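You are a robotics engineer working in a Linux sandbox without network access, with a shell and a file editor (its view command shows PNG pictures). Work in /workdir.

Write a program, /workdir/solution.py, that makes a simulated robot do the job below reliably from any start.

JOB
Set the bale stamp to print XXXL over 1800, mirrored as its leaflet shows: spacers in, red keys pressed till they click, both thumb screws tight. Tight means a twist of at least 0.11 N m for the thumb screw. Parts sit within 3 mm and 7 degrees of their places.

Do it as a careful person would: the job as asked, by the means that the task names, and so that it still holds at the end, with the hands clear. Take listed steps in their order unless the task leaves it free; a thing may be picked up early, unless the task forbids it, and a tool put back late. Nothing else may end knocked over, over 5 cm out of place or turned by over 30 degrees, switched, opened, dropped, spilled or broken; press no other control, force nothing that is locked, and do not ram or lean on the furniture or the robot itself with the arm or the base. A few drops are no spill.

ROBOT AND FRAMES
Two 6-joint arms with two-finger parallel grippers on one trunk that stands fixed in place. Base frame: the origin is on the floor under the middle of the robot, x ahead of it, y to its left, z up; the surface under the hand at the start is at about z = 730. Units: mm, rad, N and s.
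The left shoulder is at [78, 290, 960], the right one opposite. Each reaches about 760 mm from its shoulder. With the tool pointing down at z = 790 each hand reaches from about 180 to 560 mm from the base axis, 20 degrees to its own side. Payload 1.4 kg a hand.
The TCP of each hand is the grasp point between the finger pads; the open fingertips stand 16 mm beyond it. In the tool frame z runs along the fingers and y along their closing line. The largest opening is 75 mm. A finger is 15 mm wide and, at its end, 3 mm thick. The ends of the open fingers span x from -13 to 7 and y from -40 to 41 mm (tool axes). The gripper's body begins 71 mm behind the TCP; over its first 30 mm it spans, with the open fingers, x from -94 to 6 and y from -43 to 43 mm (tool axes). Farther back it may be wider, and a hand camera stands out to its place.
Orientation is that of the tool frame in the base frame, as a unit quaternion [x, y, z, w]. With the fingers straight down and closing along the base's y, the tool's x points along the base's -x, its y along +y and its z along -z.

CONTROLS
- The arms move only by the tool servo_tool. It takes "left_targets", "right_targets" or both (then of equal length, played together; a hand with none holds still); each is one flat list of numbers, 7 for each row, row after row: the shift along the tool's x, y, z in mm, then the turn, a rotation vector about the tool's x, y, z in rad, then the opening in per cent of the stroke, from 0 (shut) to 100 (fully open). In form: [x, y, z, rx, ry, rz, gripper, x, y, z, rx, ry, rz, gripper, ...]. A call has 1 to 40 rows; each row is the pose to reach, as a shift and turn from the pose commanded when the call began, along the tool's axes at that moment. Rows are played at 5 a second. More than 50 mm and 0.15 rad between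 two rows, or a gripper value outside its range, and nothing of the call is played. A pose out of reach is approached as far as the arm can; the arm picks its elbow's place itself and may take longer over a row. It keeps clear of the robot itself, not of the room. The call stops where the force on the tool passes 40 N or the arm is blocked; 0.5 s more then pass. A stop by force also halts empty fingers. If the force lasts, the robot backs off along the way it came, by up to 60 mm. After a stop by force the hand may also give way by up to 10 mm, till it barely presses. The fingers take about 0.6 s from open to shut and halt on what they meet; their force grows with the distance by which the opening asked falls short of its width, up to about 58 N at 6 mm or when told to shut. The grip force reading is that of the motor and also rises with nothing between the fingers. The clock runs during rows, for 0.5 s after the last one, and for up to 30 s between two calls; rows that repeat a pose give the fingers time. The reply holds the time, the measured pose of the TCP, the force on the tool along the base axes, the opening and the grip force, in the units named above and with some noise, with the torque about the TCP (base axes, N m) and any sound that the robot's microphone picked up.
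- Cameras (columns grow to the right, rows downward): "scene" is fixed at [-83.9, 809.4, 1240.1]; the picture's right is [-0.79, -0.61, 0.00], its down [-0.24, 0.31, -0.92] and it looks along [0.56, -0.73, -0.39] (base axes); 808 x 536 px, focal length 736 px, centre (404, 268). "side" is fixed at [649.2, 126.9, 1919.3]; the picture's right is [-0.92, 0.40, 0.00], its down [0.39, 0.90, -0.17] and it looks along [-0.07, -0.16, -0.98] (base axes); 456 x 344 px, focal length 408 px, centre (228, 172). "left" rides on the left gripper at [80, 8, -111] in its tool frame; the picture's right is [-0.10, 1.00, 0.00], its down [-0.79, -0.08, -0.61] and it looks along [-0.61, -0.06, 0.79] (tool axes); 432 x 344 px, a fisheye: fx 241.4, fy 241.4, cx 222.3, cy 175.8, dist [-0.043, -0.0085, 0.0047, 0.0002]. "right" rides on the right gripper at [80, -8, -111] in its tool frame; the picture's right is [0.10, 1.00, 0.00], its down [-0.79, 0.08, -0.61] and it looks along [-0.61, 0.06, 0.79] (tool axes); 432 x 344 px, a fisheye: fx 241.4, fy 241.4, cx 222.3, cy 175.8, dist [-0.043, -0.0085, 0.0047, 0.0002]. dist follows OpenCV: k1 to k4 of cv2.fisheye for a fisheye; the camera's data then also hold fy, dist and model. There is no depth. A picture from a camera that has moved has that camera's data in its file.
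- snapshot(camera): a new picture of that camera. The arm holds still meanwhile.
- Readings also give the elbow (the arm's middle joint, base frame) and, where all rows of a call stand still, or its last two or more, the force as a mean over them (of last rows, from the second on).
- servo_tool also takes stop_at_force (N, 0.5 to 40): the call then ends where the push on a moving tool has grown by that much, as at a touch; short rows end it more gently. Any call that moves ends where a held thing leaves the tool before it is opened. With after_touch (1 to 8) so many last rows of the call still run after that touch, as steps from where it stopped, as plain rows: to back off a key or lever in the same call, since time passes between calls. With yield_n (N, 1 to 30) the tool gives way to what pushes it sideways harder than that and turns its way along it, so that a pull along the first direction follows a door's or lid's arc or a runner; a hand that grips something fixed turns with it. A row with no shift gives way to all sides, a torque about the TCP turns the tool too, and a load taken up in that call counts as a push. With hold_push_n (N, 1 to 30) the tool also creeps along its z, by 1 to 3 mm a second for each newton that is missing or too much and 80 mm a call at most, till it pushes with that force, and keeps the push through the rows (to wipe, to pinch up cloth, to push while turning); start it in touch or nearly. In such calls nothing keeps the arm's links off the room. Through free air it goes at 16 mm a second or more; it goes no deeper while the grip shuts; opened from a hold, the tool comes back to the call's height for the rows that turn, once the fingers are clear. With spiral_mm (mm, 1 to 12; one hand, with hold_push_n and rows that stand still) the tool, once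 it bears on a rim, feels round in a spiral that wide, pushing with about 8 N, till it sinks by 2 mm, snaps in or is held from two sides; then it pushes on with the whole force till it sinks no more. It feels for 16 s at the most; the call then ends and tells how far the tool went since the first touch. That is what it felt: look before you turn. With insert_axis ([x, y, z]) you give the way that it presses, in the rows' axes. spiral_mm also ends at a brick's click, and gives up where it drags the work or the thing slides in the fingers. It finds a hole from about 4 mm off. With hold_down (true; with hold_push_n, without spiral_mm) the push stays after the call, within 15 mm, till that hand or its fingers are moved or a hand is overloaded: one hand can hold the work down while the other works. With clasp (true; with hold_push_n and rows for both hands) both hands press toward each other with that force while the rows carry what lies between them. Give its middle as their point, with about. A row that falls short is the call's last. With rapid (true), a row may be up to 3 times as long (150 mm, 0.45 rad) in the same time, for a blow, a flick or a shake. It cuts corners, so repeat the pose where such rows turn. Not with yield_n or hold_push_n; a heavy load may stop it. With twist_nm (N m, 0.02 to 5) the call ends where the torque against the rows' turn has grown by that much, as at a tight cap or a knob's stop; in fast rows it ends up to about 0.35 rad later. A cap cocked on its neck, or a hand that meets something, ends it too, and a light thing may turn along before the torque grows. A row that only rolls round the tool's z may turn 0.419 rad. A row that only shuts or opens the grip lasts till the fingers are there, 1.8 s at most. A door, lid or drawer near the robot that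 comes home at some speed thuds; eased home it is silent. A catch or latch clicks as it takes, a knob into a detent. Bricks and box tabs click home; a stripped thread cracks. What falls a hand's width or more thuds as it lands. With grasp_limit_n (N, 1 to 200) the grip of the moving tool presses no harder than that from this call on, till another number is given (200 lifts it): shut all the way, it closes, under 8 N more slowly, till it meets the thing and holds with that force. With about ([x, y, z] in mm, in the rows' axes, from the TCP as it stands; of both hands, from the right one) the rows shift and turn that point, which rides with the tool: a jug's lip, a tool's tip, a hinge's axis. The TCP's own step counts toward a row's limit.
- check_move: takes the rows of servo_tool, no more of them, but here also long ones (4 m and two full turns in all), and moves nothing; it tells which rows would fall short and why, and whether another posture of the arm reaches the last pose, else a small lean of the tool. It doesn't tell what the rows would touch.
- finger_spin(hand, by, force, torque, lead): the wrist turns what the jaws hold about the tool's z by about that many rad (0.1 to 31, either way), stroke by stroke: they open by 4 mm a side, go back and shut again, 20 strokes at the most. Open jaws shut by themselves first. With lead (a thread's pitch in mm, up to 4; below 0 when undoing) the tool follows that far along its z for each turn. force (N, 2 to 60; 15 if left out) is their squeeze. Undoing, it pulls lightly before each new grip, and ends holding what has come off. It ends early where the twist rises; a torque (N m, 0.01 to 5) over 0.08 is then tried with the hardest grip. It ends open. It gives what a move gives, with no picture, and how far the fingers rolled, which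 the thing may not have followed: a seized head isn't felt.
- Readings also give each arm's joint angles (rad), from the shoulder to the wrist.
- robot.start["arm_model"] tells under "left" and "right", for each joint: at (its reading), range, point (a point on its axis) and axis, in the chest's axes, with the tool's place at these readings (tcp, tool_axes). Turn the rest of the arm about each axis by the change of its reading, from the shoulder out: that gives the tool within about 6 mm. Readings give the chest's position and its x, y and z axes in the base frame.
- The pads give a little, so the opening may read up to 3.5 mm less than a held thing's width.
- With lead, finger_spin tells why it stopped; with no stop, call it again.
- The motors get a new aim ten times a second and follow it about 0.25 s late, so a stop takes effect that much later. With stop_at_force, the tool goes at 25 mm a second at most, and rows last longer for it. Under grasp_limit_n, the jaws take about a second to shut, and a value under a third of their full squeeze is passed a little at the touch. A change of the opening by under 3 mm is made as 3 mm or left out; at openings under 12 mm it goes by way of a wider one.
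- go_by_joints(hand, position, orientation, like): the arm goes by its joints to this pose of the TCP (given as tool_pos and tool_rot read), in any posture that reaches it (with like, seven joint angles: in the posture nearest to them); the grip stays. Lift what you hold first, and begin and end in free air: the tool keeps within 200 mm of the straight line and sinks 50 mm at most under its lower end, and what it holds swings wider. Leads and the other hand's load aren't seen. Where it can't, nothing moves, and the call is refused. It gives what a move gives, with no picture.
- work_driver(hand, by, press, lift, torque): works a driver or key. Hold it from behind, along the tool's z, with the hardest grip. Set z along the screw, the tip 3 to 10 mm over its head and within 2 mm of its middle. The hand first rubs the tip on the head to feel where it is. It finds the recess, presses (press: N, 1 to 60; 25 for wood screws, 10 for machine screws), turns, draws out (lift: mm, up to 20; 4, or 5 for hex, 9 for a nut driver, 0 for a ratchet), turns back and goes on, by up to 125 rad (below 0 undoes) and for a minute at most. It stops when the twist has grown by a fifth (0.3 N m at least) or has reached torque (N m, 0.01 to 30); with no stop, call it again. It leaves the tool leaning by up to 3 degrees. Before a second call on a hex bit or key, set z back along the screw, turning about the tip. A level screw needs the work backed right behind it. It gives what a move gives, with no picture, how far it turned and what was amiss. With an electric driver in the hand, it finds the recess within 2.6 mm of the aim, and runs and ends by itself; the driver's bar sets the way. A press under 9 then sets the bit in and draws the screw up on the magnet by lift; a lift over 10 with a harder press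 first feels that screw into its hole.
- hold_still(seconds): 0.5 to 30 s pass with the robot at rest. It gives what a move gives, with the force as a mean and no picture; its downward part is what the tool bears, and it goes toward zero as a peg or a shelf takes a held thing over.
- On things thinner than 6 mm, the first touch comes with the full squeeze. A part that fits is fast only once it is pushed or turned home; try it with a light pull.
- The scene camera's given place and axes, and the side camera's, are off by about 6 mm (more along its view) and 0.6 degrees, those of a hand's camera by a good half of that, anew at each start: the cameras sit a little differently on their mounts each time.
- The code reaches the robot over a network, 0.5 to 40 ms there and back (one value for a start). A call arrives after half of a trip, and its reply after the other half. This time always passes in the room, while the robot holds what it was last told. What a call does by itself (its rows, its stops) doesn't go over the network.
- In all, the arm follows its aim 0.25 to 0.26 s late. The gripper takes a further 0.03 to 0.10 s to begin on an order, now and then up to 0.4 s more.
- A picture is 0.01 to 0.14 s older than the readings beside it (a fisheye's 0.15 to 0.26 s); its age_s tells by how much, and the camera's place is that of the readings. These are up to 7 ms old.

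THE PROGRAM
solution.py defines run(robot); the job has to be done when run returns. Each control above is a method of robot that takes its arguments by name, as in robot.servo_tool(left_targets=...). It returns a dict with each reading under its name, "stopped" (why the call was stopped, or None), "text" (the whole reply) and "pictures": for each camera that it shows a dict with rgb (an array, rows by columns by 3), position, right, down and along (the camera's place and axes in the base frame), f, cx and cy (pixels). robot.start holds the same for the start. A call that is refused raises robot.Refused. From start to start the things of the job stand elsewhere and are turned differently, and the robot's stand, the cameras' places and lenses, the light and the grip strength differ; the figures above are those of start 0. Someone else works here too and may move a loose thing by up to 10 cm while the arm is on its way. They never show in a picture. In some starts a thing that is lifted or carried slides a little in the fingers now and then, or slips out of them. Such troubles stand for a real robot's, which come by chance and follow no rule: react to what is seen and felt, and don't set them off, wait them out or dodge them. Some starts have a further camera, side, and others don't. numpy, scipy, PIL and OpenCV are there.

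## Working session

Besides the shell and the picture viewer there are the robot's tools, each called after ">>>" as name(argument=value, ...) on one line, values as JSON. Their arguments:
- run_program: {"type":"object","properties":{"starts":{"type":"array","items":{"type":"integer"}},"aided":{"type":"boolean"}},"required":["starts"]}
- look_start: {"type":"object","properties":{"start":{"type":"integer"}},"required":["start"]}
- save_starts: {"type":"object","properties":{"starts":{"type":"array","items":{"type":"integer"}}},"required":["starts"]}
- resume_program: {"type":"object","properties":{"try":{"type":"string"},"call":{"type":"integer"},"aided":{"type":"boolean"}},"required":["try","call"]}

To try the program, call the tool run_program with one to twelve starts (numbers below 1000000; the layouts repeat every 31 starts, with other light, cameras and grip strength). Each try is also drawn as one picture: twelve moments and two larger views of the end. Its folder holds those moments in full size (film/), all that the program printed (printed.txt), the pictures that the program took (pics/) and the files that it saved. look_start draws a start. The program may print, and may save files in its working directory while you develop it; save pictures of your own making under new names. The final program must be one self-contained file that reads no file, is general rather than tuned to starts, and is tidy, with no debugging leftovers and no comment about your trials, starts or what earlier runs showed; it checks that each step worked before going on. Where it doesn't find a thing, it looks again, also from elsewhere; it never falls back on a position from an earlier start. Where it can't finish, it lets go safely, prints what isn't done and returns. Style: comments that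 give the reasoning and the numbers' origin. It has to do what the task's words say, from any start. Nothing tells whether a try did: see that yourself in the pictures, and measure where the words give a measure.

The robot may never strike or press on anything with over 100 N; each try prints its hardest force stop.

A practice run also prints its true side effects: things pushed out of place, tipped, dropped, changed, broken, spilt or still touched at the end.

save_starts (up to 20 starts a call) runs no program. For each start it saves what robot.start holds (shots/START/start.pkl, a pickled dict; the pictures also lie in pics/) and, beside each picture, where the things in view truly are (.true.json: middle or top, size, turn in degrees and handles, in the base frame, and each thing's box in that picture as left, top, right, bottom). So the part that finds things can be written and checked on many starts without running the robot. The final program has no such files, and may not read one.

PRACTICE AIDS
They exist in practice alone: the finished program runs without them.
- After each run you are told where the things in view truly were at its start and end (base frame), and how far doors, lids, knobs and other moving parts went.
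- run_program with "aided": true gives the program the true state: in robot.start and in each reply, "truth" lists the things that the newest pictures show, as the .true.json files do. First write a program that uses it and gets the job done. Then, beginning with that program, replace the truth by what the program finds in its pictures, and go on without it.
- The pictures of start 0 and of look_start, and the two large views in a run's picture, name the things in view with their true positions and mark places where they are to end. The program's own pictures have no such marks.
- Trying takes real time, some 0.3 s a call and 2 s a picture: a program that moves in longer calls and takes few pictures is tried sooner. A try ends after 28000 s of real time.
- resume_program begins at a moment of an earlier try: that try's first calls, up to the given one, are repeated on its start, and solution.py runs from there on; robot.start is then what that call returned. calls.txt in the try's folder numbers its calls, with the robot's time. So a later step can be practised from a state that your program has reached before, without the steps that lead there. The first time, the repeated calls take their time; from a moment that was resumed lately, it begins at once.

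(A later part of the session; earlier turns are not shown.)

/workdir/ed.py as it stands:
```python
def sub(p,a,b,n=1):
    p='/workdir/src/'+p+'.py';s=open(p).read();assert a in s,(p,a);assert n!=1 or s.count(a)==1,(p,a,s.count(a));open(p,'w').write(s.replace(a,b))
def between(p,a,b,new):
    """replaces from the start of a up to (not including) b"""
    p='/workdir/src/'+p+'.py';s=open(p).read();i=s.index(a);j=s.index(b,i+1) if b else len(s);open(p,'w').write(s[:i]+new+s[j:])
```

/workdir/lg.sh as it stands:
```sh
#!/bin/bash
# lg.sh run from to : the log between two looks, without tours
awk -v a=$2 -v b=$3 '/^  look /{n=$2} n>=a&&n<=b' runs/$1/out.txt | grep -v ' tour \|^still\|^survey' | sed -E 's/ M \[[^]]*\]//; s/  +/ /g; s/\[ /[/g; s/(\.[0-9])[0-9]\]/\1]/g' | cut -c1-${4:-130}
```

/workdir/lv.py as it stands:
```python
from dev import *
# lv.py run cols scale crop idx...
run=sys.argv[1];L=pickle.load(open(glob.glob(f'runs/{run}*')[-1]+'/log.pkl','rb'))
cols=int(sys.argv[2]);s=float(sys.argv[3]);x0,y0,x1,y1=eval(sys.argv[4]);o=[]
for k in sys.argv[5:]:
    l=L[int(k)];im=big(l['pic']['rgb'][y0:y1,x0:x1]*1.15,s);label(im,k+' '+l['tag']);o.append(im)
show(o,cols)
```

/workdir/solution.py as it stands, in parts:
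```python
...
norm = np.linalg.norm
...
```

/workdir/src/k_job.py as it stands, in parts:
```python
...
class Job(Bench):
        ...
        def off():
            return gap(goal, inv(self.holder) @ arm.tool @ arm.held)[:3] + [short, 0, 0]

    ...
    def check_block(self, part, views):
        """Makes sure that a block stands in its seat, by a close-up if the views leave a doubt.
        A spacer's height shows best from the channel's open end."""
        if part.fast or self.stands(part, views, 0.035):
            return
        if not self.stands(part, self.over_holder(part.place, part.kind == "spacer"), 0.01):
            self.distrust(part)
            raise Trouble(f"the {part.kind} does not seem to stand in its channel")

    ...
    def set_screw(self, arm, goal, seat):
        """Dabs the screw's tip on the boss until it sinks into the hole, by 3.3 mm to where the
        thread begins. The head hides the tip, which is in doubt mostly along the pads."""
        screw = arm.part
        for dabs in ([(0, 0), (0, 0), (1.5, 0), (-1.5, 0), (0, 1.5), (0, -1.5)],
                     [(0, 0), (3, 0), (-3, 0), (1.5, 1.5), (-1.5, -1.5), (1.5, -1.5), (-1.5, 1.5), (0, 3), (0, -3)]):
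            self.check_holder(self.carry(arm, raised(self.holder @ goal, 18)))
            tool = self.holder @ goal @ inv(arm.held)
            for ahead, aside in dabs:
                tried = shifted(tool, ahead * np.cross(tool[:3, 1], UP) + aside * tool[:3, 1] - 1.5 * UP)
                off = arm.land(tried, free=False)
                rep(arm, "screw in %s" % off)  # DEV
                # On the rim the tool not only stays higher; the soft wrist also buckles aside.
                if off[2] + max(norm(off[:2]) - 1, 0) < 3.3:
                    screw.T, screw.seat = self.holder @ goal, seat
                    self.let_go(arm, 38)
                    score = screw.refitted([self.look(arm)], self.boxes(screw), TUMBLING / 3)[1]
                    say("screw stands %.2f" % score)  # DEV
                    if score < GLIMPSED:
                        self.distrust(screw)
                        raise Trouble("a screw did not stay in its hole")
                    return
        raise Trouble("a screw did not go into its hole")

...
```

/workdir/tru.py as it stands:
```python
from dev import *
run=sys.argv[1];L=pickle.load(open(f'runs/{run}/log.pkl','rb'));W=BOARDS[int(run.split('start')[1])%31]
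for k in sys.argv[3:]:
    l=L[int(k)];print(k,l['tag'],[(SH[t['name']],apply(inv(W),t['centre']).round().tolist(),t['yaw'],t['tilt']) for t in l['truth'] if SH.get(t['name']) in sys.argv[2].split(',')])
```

```bash
cd /workdir; python - <<'E'
from ed import *
sub('k_job','part.kind == "spacer"), 0.01):','part.kind == "spacer"), 0.015):')
E
for r in runs/037* runs/042* runs/045*; do echo "$r: $(grep -E 'screw in|screw stands|TROUBLE.*screw' $r/out.txt | sed -E 's/ +screw in \[ *([^ ]+) +([^ ]+) +([^] ]+) *\] ([lr]).*/\4(\1 \2 \3)/; s/screw stands/S/' | sed -E 's/(\.[0-9])[0-9]([ )])/\1\2/g' | tr '\n' ' ' | cut -c1-330)"; done; grep -h "Looking" runs/041*/printed.txt | sort | uniq -c
```

```text
runs/037_start114: r(1.2 -1.2 3.6) r(1.5 -2.6 3.2) r(2.9 -3.4 3.5) r(1.6 -2.8 3.3) r(0.9 0.0 1.2) S 0.60 r(-0.3 -3.3 2.5) r(0.3 0.6 0.6) S 0.64 
runs/037_start48: 
runs/037_start62: TROUBLE the screw could not be gripped as it was seen  r(-0.7 -0.4 0.5) S 0.71 l(0.1 -0.7 3.0) S 0.49 
runs/037_start63: r(-0.2 -1.5 0.1) S 0.60 r(0.8 -0.2 1.8) S 0.63 
runs/037_start71: r(2.1 -2.2 3.6) r(1.6 -2.0 3.1) r(2.8 -3.2 3.5) r(1.9 -2.7 3.8) r(1.6 -1.8 3.2) r(1.7 -2.9 3.5) r(2.4 -1.0 3.1) r(1.5 -1.7 1.0) S 0.60 r(0.2 0.0 2.2) S 0.61 
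runs/037_start77: l(-1.4 -1.9 4.2) l(-1.6 -1.6 4.1) l(-0.7 -1.4 4.3) l(-0.7 -1.2 3.9) l(-0.4 -1.0 4.2) l(-0.6 -0.2 1.4) S 0.63 r(-0.0 0.5 1.5) S 0.67 
runs/037_start78: r(1.4 -1.4 2.5) r(1.1 -1.4 2.7) r(1.1 -1.7 2.6) r(0.4 -0.3 3.1) S 0.17 TROUBLE a screw did not stay in its hole  l(-0.3 0.0 1.8) S 0.52 r(0.0 -0.6 1.7) S 0.73 
runs/037_start79: 
runs/037_start84: r(1.3 -2.8 4.1) r(1.3 -2.8 4.3) r(2.0 -4.1 3.7) r(0.8 -4.9 4.5) r(2.1 -3.7 3.9) r(1.2 -2.8 4.5) r(2.7 -2.7 3.3) r(2.2 -0.2 1.2) S 0.59 r(-0.5 -0.9 0.9) S 0.63 
runs/037_start85: r(1.5 -1.9 3.3) r(0.7 -2.2 3.5) r(1.8 -1.8 3.5) r(2.7 -3.6 2.7) r(0.9 -1.1 3.0) r(-0.3 -0.1 1.2) S 0.69 r(-0.2 -1.0 1.3) S 0.68 
runs/037_start89: l(-1.4 -2.1 3.8) l(-1.6 -3.4 4.0) l(-1.9 -3.1 4.5) l(-0.6 -1.7 3.4) l(0.2 -0.3 2.0) S 0.62 r(1.1 -1.7 3.9) r(1.4 -0.2 3.5) r(1.4 -2.4 3.7) r(0.5 -0.5 3.5) r(1.3 -2.5 3.8) r(0.9 -0.2 3.8) r(0.3 -1.5 3.1) r(1.5 -0.4 0.9) S 0.64 
runs/037_start90: l(-0.9 -2.2 4.7) l(-0.4 -2.6 3.7) l(-0.1 -0.4 2.2) S 0.58 TROUBLE the screw did not come to rest as it was put down  r(0.2 -0.0 0.6) S 0.51 
runs/042_start106: 
runs/042_start44: l(0.5 -0.5 1.2) S 0.63 TROUBLE the screw did not come to rest as it was put down  l(0.0 -0.4 1.9) S 0.68 
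runs/042_start66: l(-0.8 -3.8 5.5) l(-1.0 -3.3 5.5) l(-0.0 -3.3 5.4) l(-1.7 -3.6 4.7) l(-1.0 -3.3 5.5) l(-0.6 -2.7 5.6) l(-0.8 -3.0 5.5) l(-0.3 -2.8 5.9) l(0.2 -3.0 6.0) l(-0.6 -4.0 5.5) l(-1.0 -2.8 5.7) l(-0.6 -3.1 5.6) l(-0.7 -0.8 3.5) l(-1.8 -3.2 5.5) l(-0.8 -2.5 6.1) TROUBLE a screw did not go into its hole  l(1.1 -0.5 1.4) S 0.56 r(-0.5 0.2 
runs/042_start97: l(0.4 -0.5 2.3) S 0.54 r(-0.1 -0.4 1.3) S 0.68 
runs/045_start106: l(2.1 0.1 1.3) S 0.62 TROUBLE the screw did not come to rest as it was put down  l(-0.8 -2.6 4.8) l(-1.6 -1.9 5.0) l(0.2 -1.4 2.2) S 0.65 
runs/045_start118: l(-0.3 -3.4 3.2) l(-1.3 -3.6 3.6) l(0.1 -1.4 1.3) S 0.68 l(-2.7 -2.1 4.1) l(-1.3 -1.0 5.1) l(-2.9 -1.0 4.6) l(-1.0 -2.4 4.5) l(-0.4 -0.5 2.5) S 0.72 
runs/045_start128: l(-0.5 -2.9 3.9) l(-0.5 -0.2 1.3) S 0.62 r(0.1 -0.5 1.9) S 0.70 
runs/045_start137: l(-0.7 -0.7 1.3) S 0.66 TROUBLE the screw did not come to rest as it was put down  l(-0.5 -0.8 1.2) S 0.65 
runs/045_start141: 
runs/045_start145: r(2.2 -3.6 4.4) r(-0.2 0.3 2.1) S 0.60 r(0.8 -0.0 1.2) S 0.69 
      3 Looking again, as a part slipped out of the fingers.
      1 Looking again, as a screw did not go into its hole.
      2 Looking again, as a screw did not stay in its hole.
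      1 Looking again, as the L could not be gripped as it was seen.
      1 Looking again, as the holder is not where it was.
      1 Looking again, as the key could not be gripped as it was seen.
      1 Looking again, as the narrow did not come to rest as it was put down.
      1 Looking again, as the screw did not come to rest as it was put down.
```

```bash
cd /workdir; python - <<'E'
from ed import *
sub('k_job','''        screw = arm.part
        for dabs''','''        screw, heights = arm.part, []
        for dabs''')
sub('k_job','''                if off[2] + max(norm(off[:2]) - 1, 0) < 3.3:
''','''                # A screw may sit low in the grip, so the dabs also serve each other as a gauge.
                heights.append(off[2])
                if off[2] + max(norm(off[:2]) - 1, 0) < max(2.7, np.median(heights) - 1.5):
''')
E
grep -n '0.015' src/k_job.py; ./mk.sh src/x_dev.py; python -m py_compile solution.py
```

```text
363:        if not self.stands(part, self.over_holder(part.place, part.kind == "spacer"), 0.015):
408:                    self.parts[-1].seat = seat if lead > 0.015 else TOPPLED
```

>>> run_program(starts=[172,139,147,140,142,152,159,143], aided=true)

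```text
start 172: the program ran to its end; ended at 2462 s after 850 calls; force stops 0; side effects: none; picture: runs/049_start172/film.png
truly, at the start (base frame, mm): letter x type middle [531.0, 151.0, 752.0], turned -115.0 degrees; letter x type middle [390.0, 397.0, 752.0], turned -35.0 degrees; letter x type middle [369.0, 346.0, 752.0], turned 8.0 degrees; letter l type middle [318.0, 451.0, 741.0], turned 179.0 degrees; spacer block middle [192.0, 66.0, 741.0], turned -104.0 degrees; figure one type middle [235.0, 327.0, 752.0], turned 79.0 degrees; figure eight type middle [190.0, 277.0, 740.0], turned -31.0 degrees; figure nought type middle [473.0, 226.0, 752.0], turned 101.0 degrees; figure nought type middle [494.0, 374.0, 752.0], turned -42.0 degrees; spacer block middle [236.0, -142.0, 750.0], turned 42.0 degrees; locking key middle [192.0, -78.0, 741.0], turned -112.0 degrees; locking key middle [206.0, 10.0, 741.0], turned 70.0 degrees; thumb screw middle [301.0, 50.0, 751.0], turned -60.0 degrees; thumb screw middle [561.0, -26.0, 741.0], turned -178.0 degrees; figure seven type middle [270.0, 226.0, 752.0], turned -85.0 degrees; blue work board middle [385.0, 100.0, 742.0], turned -90.0 degrees
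truly, at the end (base frame, mm): letter x type middle [444.0, 60.0, 760.0], turned 87.0 degrees; letter x type middle [442.0, 20.0, 760.0], turned -93.0 degrees; letter x type middle [443.0, 40.0, 760.0], turned -93.0 degrees; letter l type middle [445.0, 79.0, 760.0], turned -93.0 degrees; spacer block middle [390.0, 98.0, 758.0], turned -93.0 degrees; figure one type middle [387.0, 20.0, 760.0], turned -93.0 degrees; figure eight type middle [387.0, 37.0, 760.0], turned -93.0 degrees; figure nought type middle [388.0, 58.0, 760.0], turned 87.0 degrees; figure nought type middle [389.0, 79.0, 760.0], turned -93.0 degrees; spacer block middle [446.0, 96.0, 758.0], turned 87.0 degrees; locking key middle [391.0, 116.0, 759.0], turned -91.0 degrees; locking key middle [447.0, 113.0, 759.0], turned 87.0 degrees; thumb screw middle [420.0, 152.0, 760.0], turned 65.0 degrees; thumb screw middle [413.0, -19.0, 760.0], turned -174.0 degrees; small square tray middle [320.0, -390.0, 741.0], turned -90.0 degrees; thread reel middle [365.0, -280.0, 757.0], turned 90.0 degrees
37 Looking again, as a part slipped out of the fingers.
57 Looking again, as the L does not seem to stand in its channel.
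101 Looking again, as a part slipped out of the fingers.
204 The stamp is set, its keys have clicked and its screws are tight.
2462 360

start 139: the program ran to its end; ended at 1906 s after 702 calls; force stops 0; side effects: none; picture: runs/049_start139/film.png
truly, at the start (base frame, mm): letter x type middle [538.0, 340.0, 752.0], turned -171.0 degrees; letter x type middle [461.0, -4.0, 752.0], turned -172.0 degrees; letter x type middle [351.0, 111.0, 742.0], turned 84.0 degrees; letter l type middle [491.0, 350.0, 752.0], turned 29.0 degrees; spacer block middle [425.0, -131.0, 750.0], turned 73.0 degrees; figure one type middle [432.0, 383.0, 737.0], turned 90.0 degrees; figure eight type middle [439.0, 287.0, 752.0], turned -7.0 degrees; figure nought type middle [432.0, 329.0, 752.0], turned -127.0 degrees; figure nought type middle [500.0, 68.0, 752.0], turned 103.0 degrees; spacer block middle [672.0, -192.0, 750.0], turned 16.0 degrees; locking key middle [717.0, 14.0, 737.0], turned -104.0 degrees; locking key middle [465.0, -82.0, 751.0], turned 103.0 degrees; thumb screw middle [511.0, -206.0, 751.0], turned 47.0 degrees; thumb screw middle [423.0, 65.0, 751.0], turned 127.0 degrees; figure seven type middle [420.0, 176.0, 752.0], turned -85.0 degrees; letter m type middle [485.0, 114.0, 752.0], turned -95.0 degrees
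truly, at the end (base frame, mm): letter x type middle [492.0, -58.0, 760.0], turned 95.0 degrees; letter x type middle [494.0, -78.0, 760.0], turned 95.0 degrees; letter x type middle [496.0, -98.0, 760.0], turned 95.0 degrees; letter l type middle [490.0, -39.0, 760.0], turned -85.0 degrees; spacer block middle [489.0, -22.0, 758.0], turned -85.0 degrees; figure one type middle [440.0, -105.0, 760.0], turned -85.0 degrees; figure eight type middle [438.0, -88.0, 760.0], turned -85.0 degrees; figure nought type middle [436.0, -68.0, 760.0], turned 95.0 degrees; figure nought type middle [435.0, -46.0, 760.0], turned 95.0 degrees; spacer block middle [433.0, -27.0, 758.0], turned 95.0 degrees; locking key middle [432.0, -10.0, 759.0], turned -85.0 degrees; locking key middle [488.0, -5.0, 759.0], turned 95.0 degrees; thumb screw middle [471.0, -141.0, 760.0], turned 163.0 degrees; thumb screw middle [456.0, 30.0, 760.0], turned -145.0 degrees; spare label bundle middle [435.0, -328.0, 742.0], turned -84.0 degrees; small square tray middle [470.0, -440.0, 741.0], turned -90.0 degrees
152 The stamp is set, its keys have clicked and its screws are tight.
1966 248

start 147: the program ran to its end; ended at 2098 s after 751 calls; force stops 0; side effects: none; picture: runs/049_start147/film.png
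truly, at the start (base frame, mm): letter x type middle [523.0, 408.0, 742.0], turned 98.0 degrees; letter x type middle [482.0, 239.0, 752.0], turned -28.0 degrees; letter x type middle [586.0, 267.0, 752.0], turned -106.0 degrees; letter l type middle [482.0, -181.0, 752.0], turned -59.0 degrees; spacer block middle [401.0, -160.0, 750.0], turned 90.0 degrees; figure one type middle [296.0, 139.0, 741.0], turned 73.0 degrees; figure eight type middle [529.0, 318.0, 752.0], turned 134.0 degrees; figure nought type middle [424.0, -3.0, 752.0], turned -140.0 degrees; figure nought type middle [627.0, 112.0, 752.0], turned -113.0 degrees; spacer block middle [512.0, 175.0, 750.0], turned -80.0 degrees; locking key middle [328.0, -151.0, 751.0], turned 101.0 degrees; locking key middle [433.0, -210.0, 751.0], turned -73.0 degrees; thumb screw middle [560.0, -160.0, 751.0], turned 31.0 degrees; thumb screw middle [465.0, -266.0, 751.0], turned -83.0 degrees; figure seven type middle [370.0, 176.0, 752.0], turned -85.0 degrees; letter m type middle [435.0, 114.0, 752.0], turned -95.0 degrees
truly, at the end (base frame, mm): letter x type middle [480.0, -34.0, 760.0], turned 73.0 degrees; letter x type middle [474.0, -53.0, 760.0], turned 73.0 degrees; letter x type middle [469.0, -72.0, 760.0], turned 73.0 degrees; letter l type middle [485.0, -16.0, 760.0], turned -107.0 degrees; spacer block middle [490.0, 1.0, 758.0], turned 73.0 degrees; figure one type middle [414.0, -58.0, 760.0], turned -107.0 degrees; figure eight type middle [420.0, -42.0, 760.0], turned 73.0 degrees; figure nought type middle [425.0, -22.0, 760.0], turned 73.0 degrees; figure nought type middle [431.0, -2.0, 760.0], turned 73.0 degrees; spacer block middle [437.0, 16.0, 758.0], turned -107.0 degrees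; locking key middle [496.0, 17.0, 759.0], turned 73.0 degrees; locking key middle [442.0, 33.0, 759.0], turned -108.0 degrees; thumb screw middle [480.0, 61.0, 760.0], turned 43.0 degrees; thumb screw middle [430.0, -103.0, 760.0], turned -58.0 degrees; spare label bundle middle [385.0, -328.0, 742.0], turned -84.0 degrees; small square tray middle [420.0, -440.0, 741.0], turned -90.0 degrees
44 Looking again, as a part has been moved.
60 Looking again, as a part slipped out of the fingers.
170 The stamp is set, its keys have clicked and its screws are tight.
2212 317

start 140: the program ran to its end; ended at 1786 s after 668 calls; force stops 0; side effects: none; picture: runs/049_start140/film.png
truly, at the start (base frame, mm): letter x type middle [347.0, 206.0, 752.0], turned -9.0 degrees; letter x type middle [456.0, 287.0, 752.0], turned -86.0 degrees; letter x type middle [338.0, -71.0, 752.0], turned 7.0 degrees; letter l type middle [327.0, 147.0, 752.0], turned 119.0 degrees; spacer block middle [538.0, -297.0, 750.0], turned -135.0 degrees; figure one type middle [395.0, 19.0, 752.0], turned -139.0 degrees; figure eight type middle [327.0, -169.0, 752.0], turned -53.0 degrees; figure nought type middle [444.0, -60.0, 752.0], turned 61.0 degrees; figure nought type middle [559.0, 204.0, 752.0], turned -44.0 degrees; spacer block middle [406.0, -136.0, 750.0], turned -108.0 degrees; locking key middle [620.0, -130.0, 751.0], turned -16.0 degrees; locking key middle [671.0, -69.0, 737.0], turned 166.0 degrees; thumb screw middle [443.0, -296.0, 751.0], turned 119.0 degrees; thumb screw middle [666.0, -217.0, 742.0], turned -87.0 degrees; figure seven type middle [370.0, 126.0, 752.0], turned -85.0 degrees; letter m type middle [435.0, 64.0, 752.0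], turned -95.0 degrees
truly, at the end (base frame, mm): letter x type middle [504.0, -55.0, 760.0], turned -67.0 degrees; letter x type middle [512.0, -73.0, 760.0], turned -68.0 degrees; letter x type middle [520.0, -92.0, 760.0], turned 112.0 degrees; letter l type middle [497.0, -37.0, 760.0], turned -68.0 degrees; spacer block middle [491.0, -21.0, 758.0], turned -69.0 degrees; figure one type middle [468.0, -115.0, 760.0], turned -68.0 degrees; figure eight type middle [462.0, -98.0, 760.0], turned 112.0 degrees; figure nought type middle [454.0, -79.0, 760.0], turned -68.0 degrees; figure nought type middle [446.0, -59.0, 760.0], turned -68.0 degrees; spacer block middle [439.0, -41.0, 758.0], turned -68.0 degrees; locking key middle [485.0, -6.0, 759.0], turned 111.0 degrees; locking key middle [433.0, -27.0, 759.0], turned -68.0 degrees; thumb screw middle [444.0, 19.0, 760.0], turned -12.0 degrees; thumb screw middle [509.0, -141.0, 760.0], turned -24.0 degrees; spare label bundle middle [385.0, -378.0, 742.0], turned -84.0 degrees; thread reel middle [465.0, -380.0, 757.0], turned 90.0 degrees
75 Looking again, as the key could not be gripped as it was seen.
135 The stamp is set, its keys have clicked and its screws are tight.
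1913 206

start 142: the program ran to its end; ended at 1535 s after 592 calls; force stops 0; side effects: none; picture: runs/049_start142/film.png
truly, at the start (base frame, mm): letter x type middle [398.0, 437.0, 741.0], turned 122.0 degrees; letter x type middle [429.0, 354.0, 752.0], turned -119.0 degrees; letter x type middle [364.0, 210.0, 752.0], turned -4.0 degrees; letter l type middle [322.0, -31.0, 752.0], turned -132.0 degrees; spacer block middle [284.0, 237.0, 750.0], turned -178.0 degrees; figure one type middle [320.0, 374.0, 752.0], turned 49.0 degrees; figure eight type middle [338.0, 79.0, 752.0], turned -150.0 degrees; figure nought type middle [361.0, 440.0, 741.0], turned 9.0 degrees; figure nought type middle [349.0, 271.0, 752.0], turned 100.0 degrees; spacer block middle [283.0, 70.0, 750.0], turned 167.0 degrees; locking key middle [390.0, 50.0, 751.0], turned 26.0 degrees; locking key middle [519.0, -115.0, 751.0], turned 72.0 degrees; thumb screw middle [610.0, -46.0, 738.0], turned 97.0 degrees; thumb screw middle [343.0, -131.0, 751.0], turned 130.0 degrees; figure seven type middle [320.0, 226.0, 752.0], turned -85.0 degrees; letter m type middle [385.0, 164.0, 752.0], turned -95.0 degrees
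truly, at the end (base frame, mm): letter x type middle [461.0, 26.0, 760.0], turned 67.0 degrees; letter x type middle [453.0, 8.0, 760.0], turned -113.0 degrees; letter x type middle [445.0, -11.0, 760.0], turned 67.0 degrees; letter l type middle [469.0, 43.0, 760.0], turned -113.0 degrees; spacer block middle [424.0, 80.0, 758.0], turned -114.0 degrees; figure one type middle [393.0, 8.0, 760.0], turned -114.0 degrees; figure eight type middle [400.0, 25.0, 760.0], turned 66.0 degrees; figure nought type middle [416.0, 63.0, 760.0], turned -114.0 degrees; figure nought type middle [408.0, 43.0, 760.0], turned 66.0 degrees; spacer block middle [476.0, 59.0, 758.0], turned -113.0 degrees; locking key middle [482.0, 74.0, 759.0], turned 67.0 degrees; locking key middle [431.0, 96.0, 759.0], turned 67.0 degrees; thumb screw middle [403.0, -38.0, 760.0], turned -173.0 degrees; thumb screw middle [471.0, 120.0, 760.0], turned 132.0 degrees; small square tray middle [370.0, -390.0, 741.0], turned -90.0 degrees; thread reel middle [415.0, -280.0, 757.0], turned 90.0 degrees
116 The stamp is set, its keys have clicked and its screws are tight.
1712 175

start 152: the program ran to its end; ended at 1902 s after 676 calls; force stops 0; side effects: none; picture: runs/049_start152/film.png
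truly, at the start (base frame, mm): letter x type middle [446.0, 126.0, 752.0], turned 143.0 degrees; letter x type middle [196.0, 110.0, 741.0], turned -76.0 degrees; letter x type middle [362.0, 130.0, 752.0], turned 9.0 degrees; letter l type middle [230.0, 190.0, 752.0], turned -96.0 degrees; spacer block middle [245.0, -244.0, 750.0], turned -120.0 degrees; figure one type middle [325.0, -140.0, 752.0], turned -84.0 degrees; figure eight type middle [261.0, 247.0, 752.0], turned -133.0 degrees; figure nought type middle [296.0, 25.0, 752.0], turned 95.0 degrees; figure nought type middle [322.0, 249.0, 752.0], turned 165.0 degrees; spacer block middle [229.0, -138.0, 750.0], turned -114.0 degrees; locking key middle [365.0, -153.0, 751.0], turned -63.0 degrees; locking key middle [323.0, 67.0, 751.0], turned 118.0 degrees; thumb screw middle [593.0, -203.0, 741.0], turned 94.0 degrees; thumb screw middle [243.0, -49.0, 751.0], turned 29.0 degrees; figure seven type middle [270.0, 76.0, 752.0], turned -85.0 degrees; letter m type middle [335.0, 14.0, 752.0], turned -95.0 degrees
truly, at the end (base frame, mm): letter x type middle [454.0, -73.0, 760.0], turned 90.0 degrees; letter x type middle [454.0, -33.0, 760.0], turned -90.0 degrees; letter x type middle [454.0, -53.0, 760.0], turned -90.0 degrees; letter l type middle [454.0, -14.0, 760.0], turned -90.0 degrees; spacer block middle [454.0, 3.0, 758.0], turned -90.0 degrees; figure one type middle [398.0, -75.0, 760.0], turned -90.0 degrees; figure eight type middle [398.0, -58.0, 760.0], turned 90.0 degrees; figure nought type middle [398.0, -37.0, 760.0], turned 90.0 degrees; figure nought type middle [398.0, -16.0, 760.0], turned 90.0 degrees; spacer block middle [398.0, 3.0, 758.0], turned -90.0 degrees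; locking key middle [454.0, 20.0, 759.0], turned -90.0 degrees; locking key middle [398.0, 20.0, 759.0], turned 90.0 degrees; thumb screw middle [426.0, -114.0, 760.0], turned -137.0 degrees; thumb screw middle [426.0, 58.0, 760.0], turned 29.0 degrees; thread reel middle [365.0, -430.0, 757.0], turned 90.0 degrees; spare label bundle middle [285.0, -428.0, 742.0], turned -84.0 degrees
104 Looking again, as the holder is not where it was.
127 Looking again, as a part slipped out of the fingers.
157 The stamp is set, its keys have clicked and its screws are tight.
1980 271

start 159: the program ran to its end; ended at 1799 s after 659 calls; force stops 0; side effects: none; picture: runs/049_start159/film.png
truly, at the start (base frame, mm): letter x type middle [450.0, 322.0, 752.0], turned -51.0 degrees; letter x type middle [191.0, 372.0, 740.0], turned -17.0 degrees; letter x type middle [358.0, -32.0, 752.0], turned 132.0 degrees; letter l type middle [531.0, 136.0, 752.0], turned -66.0 degrees; spacer block middle [416.0, -254.0, 750.0], turned -139.0 degrees; figure one type middle [262.0, 222.0, 752.0], turned 86.0 degrees; figure eight type middle [196.0, 155.0, 741.0], turned -79.0 degrees; figure nought type middle [225.0, 79.0, 752.0], turned -138.0 degrees; figure nought type middle [324.0, 363.0, 752.0], turned 86.0 degrees; spacer block middle [282.0, -194.0, 750.0], turned 177.0 degrees; locking key middle [227.0, -128.0, 751.0], turned 82.0 degrees; locking key middle [363.0, -298.0, 741.0], turned -179.0 degrees; thumb screw middle [562.0, -122.0, 741.0], turned 8.0 degrees; thumb screw middle [290.0, 52.0, 751.0], turned -148.0 degrees; figure seven type middle [270.0, 176.0, 752.0], turned -85.0 degrees; letter m type middle [335.0, 114.0, 752.0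], turned -95.0 degrees
truly, at the end (base frame, mm): letter x type middle [464.0, 7.0, 760.0], turned -91.0 degrees; letter x type middle [464.0, 27.0, 760.0], turned -91.0 degrees; letter x type middle [463.0, -13.0, 760.0], turned -91.0 degrees; letter l type middle [464.0, 46.0, 760.0], turned -91.0 degrees; spacer block middle [465.0, 63.0, 758.0], turned -91.0 degrees; figure one type middle [407.0, -14.0, 760.0], turned -91.0 degrees; figure eight type middle [408.0, 3.0, 760.0], turned -91.0 degrees; figure nought type middle [408.0, 45.0, 760.0], turned 89.0 degrees; figure nought type middle [408.0, 23.0, 760.0], turned -91.0 degrees; spacer block middle [409.0, 64.0, 758.0], turned 89.0 degrees; locking key middle [465.0, 80.0, 759.0], turned 88.0 degrees; locking key middle [409.0, 81.0, 759.0], turned -91.0 degrees; thumb screw middle [434.0, -53.0, 760.0], turned 51.0 degrees; thumb screw middle [437.0, 119.0, 760.0], turned -154.0 degrees; thread reel middle [365.0, -330.0, 757.0], turned 90.0 degrees; small square tray middle [320.0, -440.0, 741.0], turned -90.0 degrees
136 The stamp is set, its keys have clicked and its screws are tight.
1952 226

start 143: the program ran to its end; ended at 4373 s after 1134 calls; force stops 0; side effects: bs x on the floor; picture: runs/049_start143/film.png
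truly, at the start (base frame, mm): letter x type middle [295.0, 340.0, 741.0], turned 117.0 degrees; letter x type middle [420.0, 39.0, 752.0], turned 116.0 degrees; letter x type middle [534.0, 288.0, 752.0], turned -37.0 degrees; letter l type middle [420.0, 106.0, 752.0], turned 19.0 degrees; spacer block middle [460.0, 67.0, 750.0], turned -172.0 degrees; figure one type middle [414.0, 205.0, 752.0], turned 24.0 degrees; figure eight type middle [599.0, 298.0, 752.0], turned -131.0 degrees; figure nought type middle [489.0, 397.0, 752.0], turned -50.0 degrees; figure nought type middle [460.0, 304.0, 752.0], turned 114.0 degrees; spacer block middle [324.0, 195.0, 750.0], turned -63.0 degrees; locking key middle [481.0, -173.0, 751.0], turned -113.0 degrees; locking key middle [433.0, -166.0, 751.0], turned 147.0 degrees; thumb screw middle [634.0, 94.0, 751.0], turned -34.0 degrees; thumb screw middle [329.0, 56.0, 751.0], turned 89.0 degrees; figure seven type middle [370.0, 226.0, 752.0], turned -85.0 degrees; small square tray middle [420.0, -390.0, 741.0], turned -90.0 degrees
truly, at the end (base frame, mm): letter x type middle [120.0, 219.0, 12.0], turned 138.0 degrees; letter x type middle [474.0, -10.0, 760.0], turned 65.0 degrees; letter x type middle [466.0, -28.0, 760.0], turned 65.0 degrees; letter l type middle [386.0, 134.0, 752.0], turned 45.0 degrees; spacer block middle [360.0, 99.0, 750.0], turned -150.0 degrees; figure one type middle [414.0, 205.0, 752.0], turned 24.0 degrees; figure eight type middle [599.0, 298.0, 752.0], turned -131.0 degrees; figure nought type middle [489.0, 397.0, 752.0], turned -50.0 degrees; figure nought type middle [460.0, 304.0, 752.0], turned 114.0 degrees; spacer block middle [324.0, 195.0, 750.0], turned -63.0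 degrees; locking key middle [481.0, -173.0, 751.0], turned -113.0 degrees; locking key middle [433.0, -166.0, 751.0], turned 147.0 degrees; thumb screw middle [634.0, 94.0, 751.0], turned -34.0 degrees; thumb screw middle [329.0, 56.0, 751.0], turned 89.0 degrees; small square tray middle [420.0, -390.0, 741.0], turned -90.0 degrees; spare label bundle middle [385.0, -278.0, 742.0], turned -84.0 degrees
39 Looking again, as a part slipped out of the fingers.
65 Looking again, as no loose X was found.
99 Looking again, as no loose X was found.
132 Looking again, as no loose X was found.
166 Looking again, as no loose X was found.
200 Looking again, as no loose X was found.
233 Looking again, as no loose X was found.
266 Looking again, as no loose X was found.
300 Looking again, as no loose X was found.
334 Looking again, as no loose X was found.
368 Looking again, as no loose X was found.
402 Looking again, as no loose X was found.
436 Looking again, as no loose X was found.
470 Looking again, as no loose X was found.
503 Looking again, as no loose X was found.
503 Not done: X, L, 1, 8, 0, 0, spacer, spacer, key, key, screw, screw.
3874 1278
```

```bash
cd /workdir; ./lg.sh 049_start143 34 39 200; python tru.py 049_start143 X 37 38 39 40; python lv.py 049_start143 3 1 0,0,432,344 37 38 39 40 41 42; grep -h -B3 "slipped" runs/04[589]*/out.txt | sed -E 's/ M \[[^]]*\]//; s/  +/ /g' | cut -c1-190
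```

```text
 look 34 l set_block [-1.69 -0.75 -0.5] 0.82 0.82 [74.92 -26.24 -24.6] 
stands X 0.76
step at call 113
transfer X [-240.92 -189.73 1. ] [0.48 -0.88 0. ] left 2.41 False tilt 0 [-245. -125. 11.] [-1. -0. -0.]
 look 35 l take [-0.37 0.23 0.0] 0.68 0.59 [73.92 -27.26 -24.3] 
refit [0.04 0.58 0. 0. 0. 0.0] 0.57
 shut l 359.1 at [-241.29 -188.39 11.9] F [-1.6, -0.1, 2.9] w 19.0
 look 36 l carry [0.58 -1.15 -0.1 ] 0.80 0.00 [73.92 -27.26 -24.3] 
in hand [-1.25 0.47 0.4]
 down l 370.7 at [-243.25 -125.62 24.0] F [0.0, 0.1, 1.4] w 19.0
 look 37 l release [0.56 -0.58 -0.0] 0.81 0.00 [73.92 -27.26 -24.3] 
put [1.52 -0.4 0. 0. -0. 0.0] 0.70
step at call 124
transfer X [-243.62 -125.97 11. ] [-1. -0.02 -0. ] left 1.41 False tilt -36 [-210. -125. 12.7] [0.06 0.03 1. ]
 look 38 l take [-1.44 0.53 0.0] 0.83 0.00 [73.92 -27.26 -24.3] 
refit [-0.71 0.09 0. -0. 0. -0.0] 0.75
 shut l 394.5 at [-252.1 -125.67 21.4 ] F [-0.2, 0.2, 1.1] w 19.0
EVENT 399.6 stopped in row 24 (left hand): the held thing left the tool; the commanded pose is now the measured one None
TROUBLE a part slipped out of the fingers 
step at call 130
 land l look_from h12 off [0.5 -0.3 -3.4] lag [2 3 5 1 6 9] [2.6, -1.1, 0.1] [0.26 0.88 0.89 1.31 1.55 0.2]
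 land l look_from h12 off [-0.8 -0.2 -4.1] lag [0 19 -23 23 7 9] [1.5, 0.1, -0.4] [0.33 1. 0.72 1.07 1.88 0.8]
37 release [('X', [-243.0, -126.0, 11.0], -1.0, 90), ('X', [110.0, -11.0, 20.0], 65.0, 0), ('X', [128.0, -19.0, 20.0], 65.0, 0)]
38 take [('X', [-243.0, -126.0, 11.0], -1.0, 90), ('X', [110.0, -11.0, 20.0], 65.0, 0), ('X', [128.0, -19.0, 20.0], 65.0, 0)]
39 tour [('X', [-112.0, -371.0, -724.0], 137.0, 38), ('X', [110.0, -11.0, 20.0], 65.0, 0), ('X', [128.0, -19.0, 20.0], 65.0, 0)]
40 tour [('X', [-112.0, -371.0, -724.0], 137.0, 38), ('X', [110.0, -11.0, 20.0], 65.0, 0), ('X', [128.0, -19.0, 20.0], 65.0, 0)]
refit [-1.26 -0.79 0. -0. -0. -0.03] 0.68
 shut l 322.4 at [-283.13 -76.59 27.95] F [0.0, -0.9, 1.2] w 21.0
EVENT 324.1 stopped in row 6 (left hand): the held thing left the tool; the commanded pose is now the measured one None
TROUBLE a part slipped out of the fingers 
--
refit [0.37 0.16 0. 0. 0. 0.01] 0.66
 shut l 611.7 at [-297.74 -152.82 32.2 ] F [-0.5, -0.1, 0.5] w 21.0
EVENT 617.5 stopped in row 27 (left hand): the held thing left the tool; the commanded pose is now the measured one None
TROUBLE a part slipped out of the fingers 
--
refit [0.48 0.25 0. 0. 0. 0.02] 0.70
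 shut l 764.5 at [-71.04 -0.01 27.61] F [1.5, -0.7, 3.8] w 21.0
EVENT 766.5 stopped in row 8 (left hand): the held thing left the tool; the commanded pose is now the measured one None
TROUBLE a part slipped out of the fingers 
--
refit [-0.71 0.09 0. -0. 0. -0.03] 0.75
 shut l 394.5 at [-252.1 -125.67 21.4 ] F [-0.2, 0.2, 1.1] w 19.0
EVENT 399.6 stopped in row 24 (left hand): the held thing left the tool; the commanded pose is now the measured one None
TROUBLE a part slipped out of the fingers 
--
refit [-0.65 0.02 0. 0. 0. 0.02] 0.70
 shut l 587.6 at [-190.16 -2.44 25.02] F [0.8, 0.6, 4.2] w 18.9
EVENT 592.2 stopped in row 21 (left hand): the held thing left the tool; the commanded pose is now the measured one None
TROUBLE a part slipped out of the fingers 
--
refit [ 0.27 -0.58 0. 0. 0. 0.03] 0.65
 shut r 1457.2 at [147.59 206.11 10.89] F [-3.1, -0.6, 0.1] w 23.8
EVENT 1462.1 stopped in row 22 (right hand): the held thing left the tool; the commanded pose is now the measured one None
TROUBLE a part slipped out of the fingers 
--
 look 36 l carry [ 1.13 -0.72 0.56] 0.88 0.21 [31.31 27.68 -0.89] 
in hand [-0.50 0.37 0.39]
EVENT 385.6 stopped in row 7 (left hand): the held thing left the tool; the commanded pose is now the measured one None
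TROUBLE a part slipped out of the fingers 
--
refit [-1.88 0.22 0. 0. 0. 0.01] 0.68
 shut r 1032.1 at [ 41.32 124.54 21.57] F [-0.7, -0.3, 0.4] w 17.1
EVENT 1034.1 stopped in row 7 (right hand): the held thing left the tool; the commanded pose is now the measured one None
TROUBLE a part slipped out of the fingers 
```

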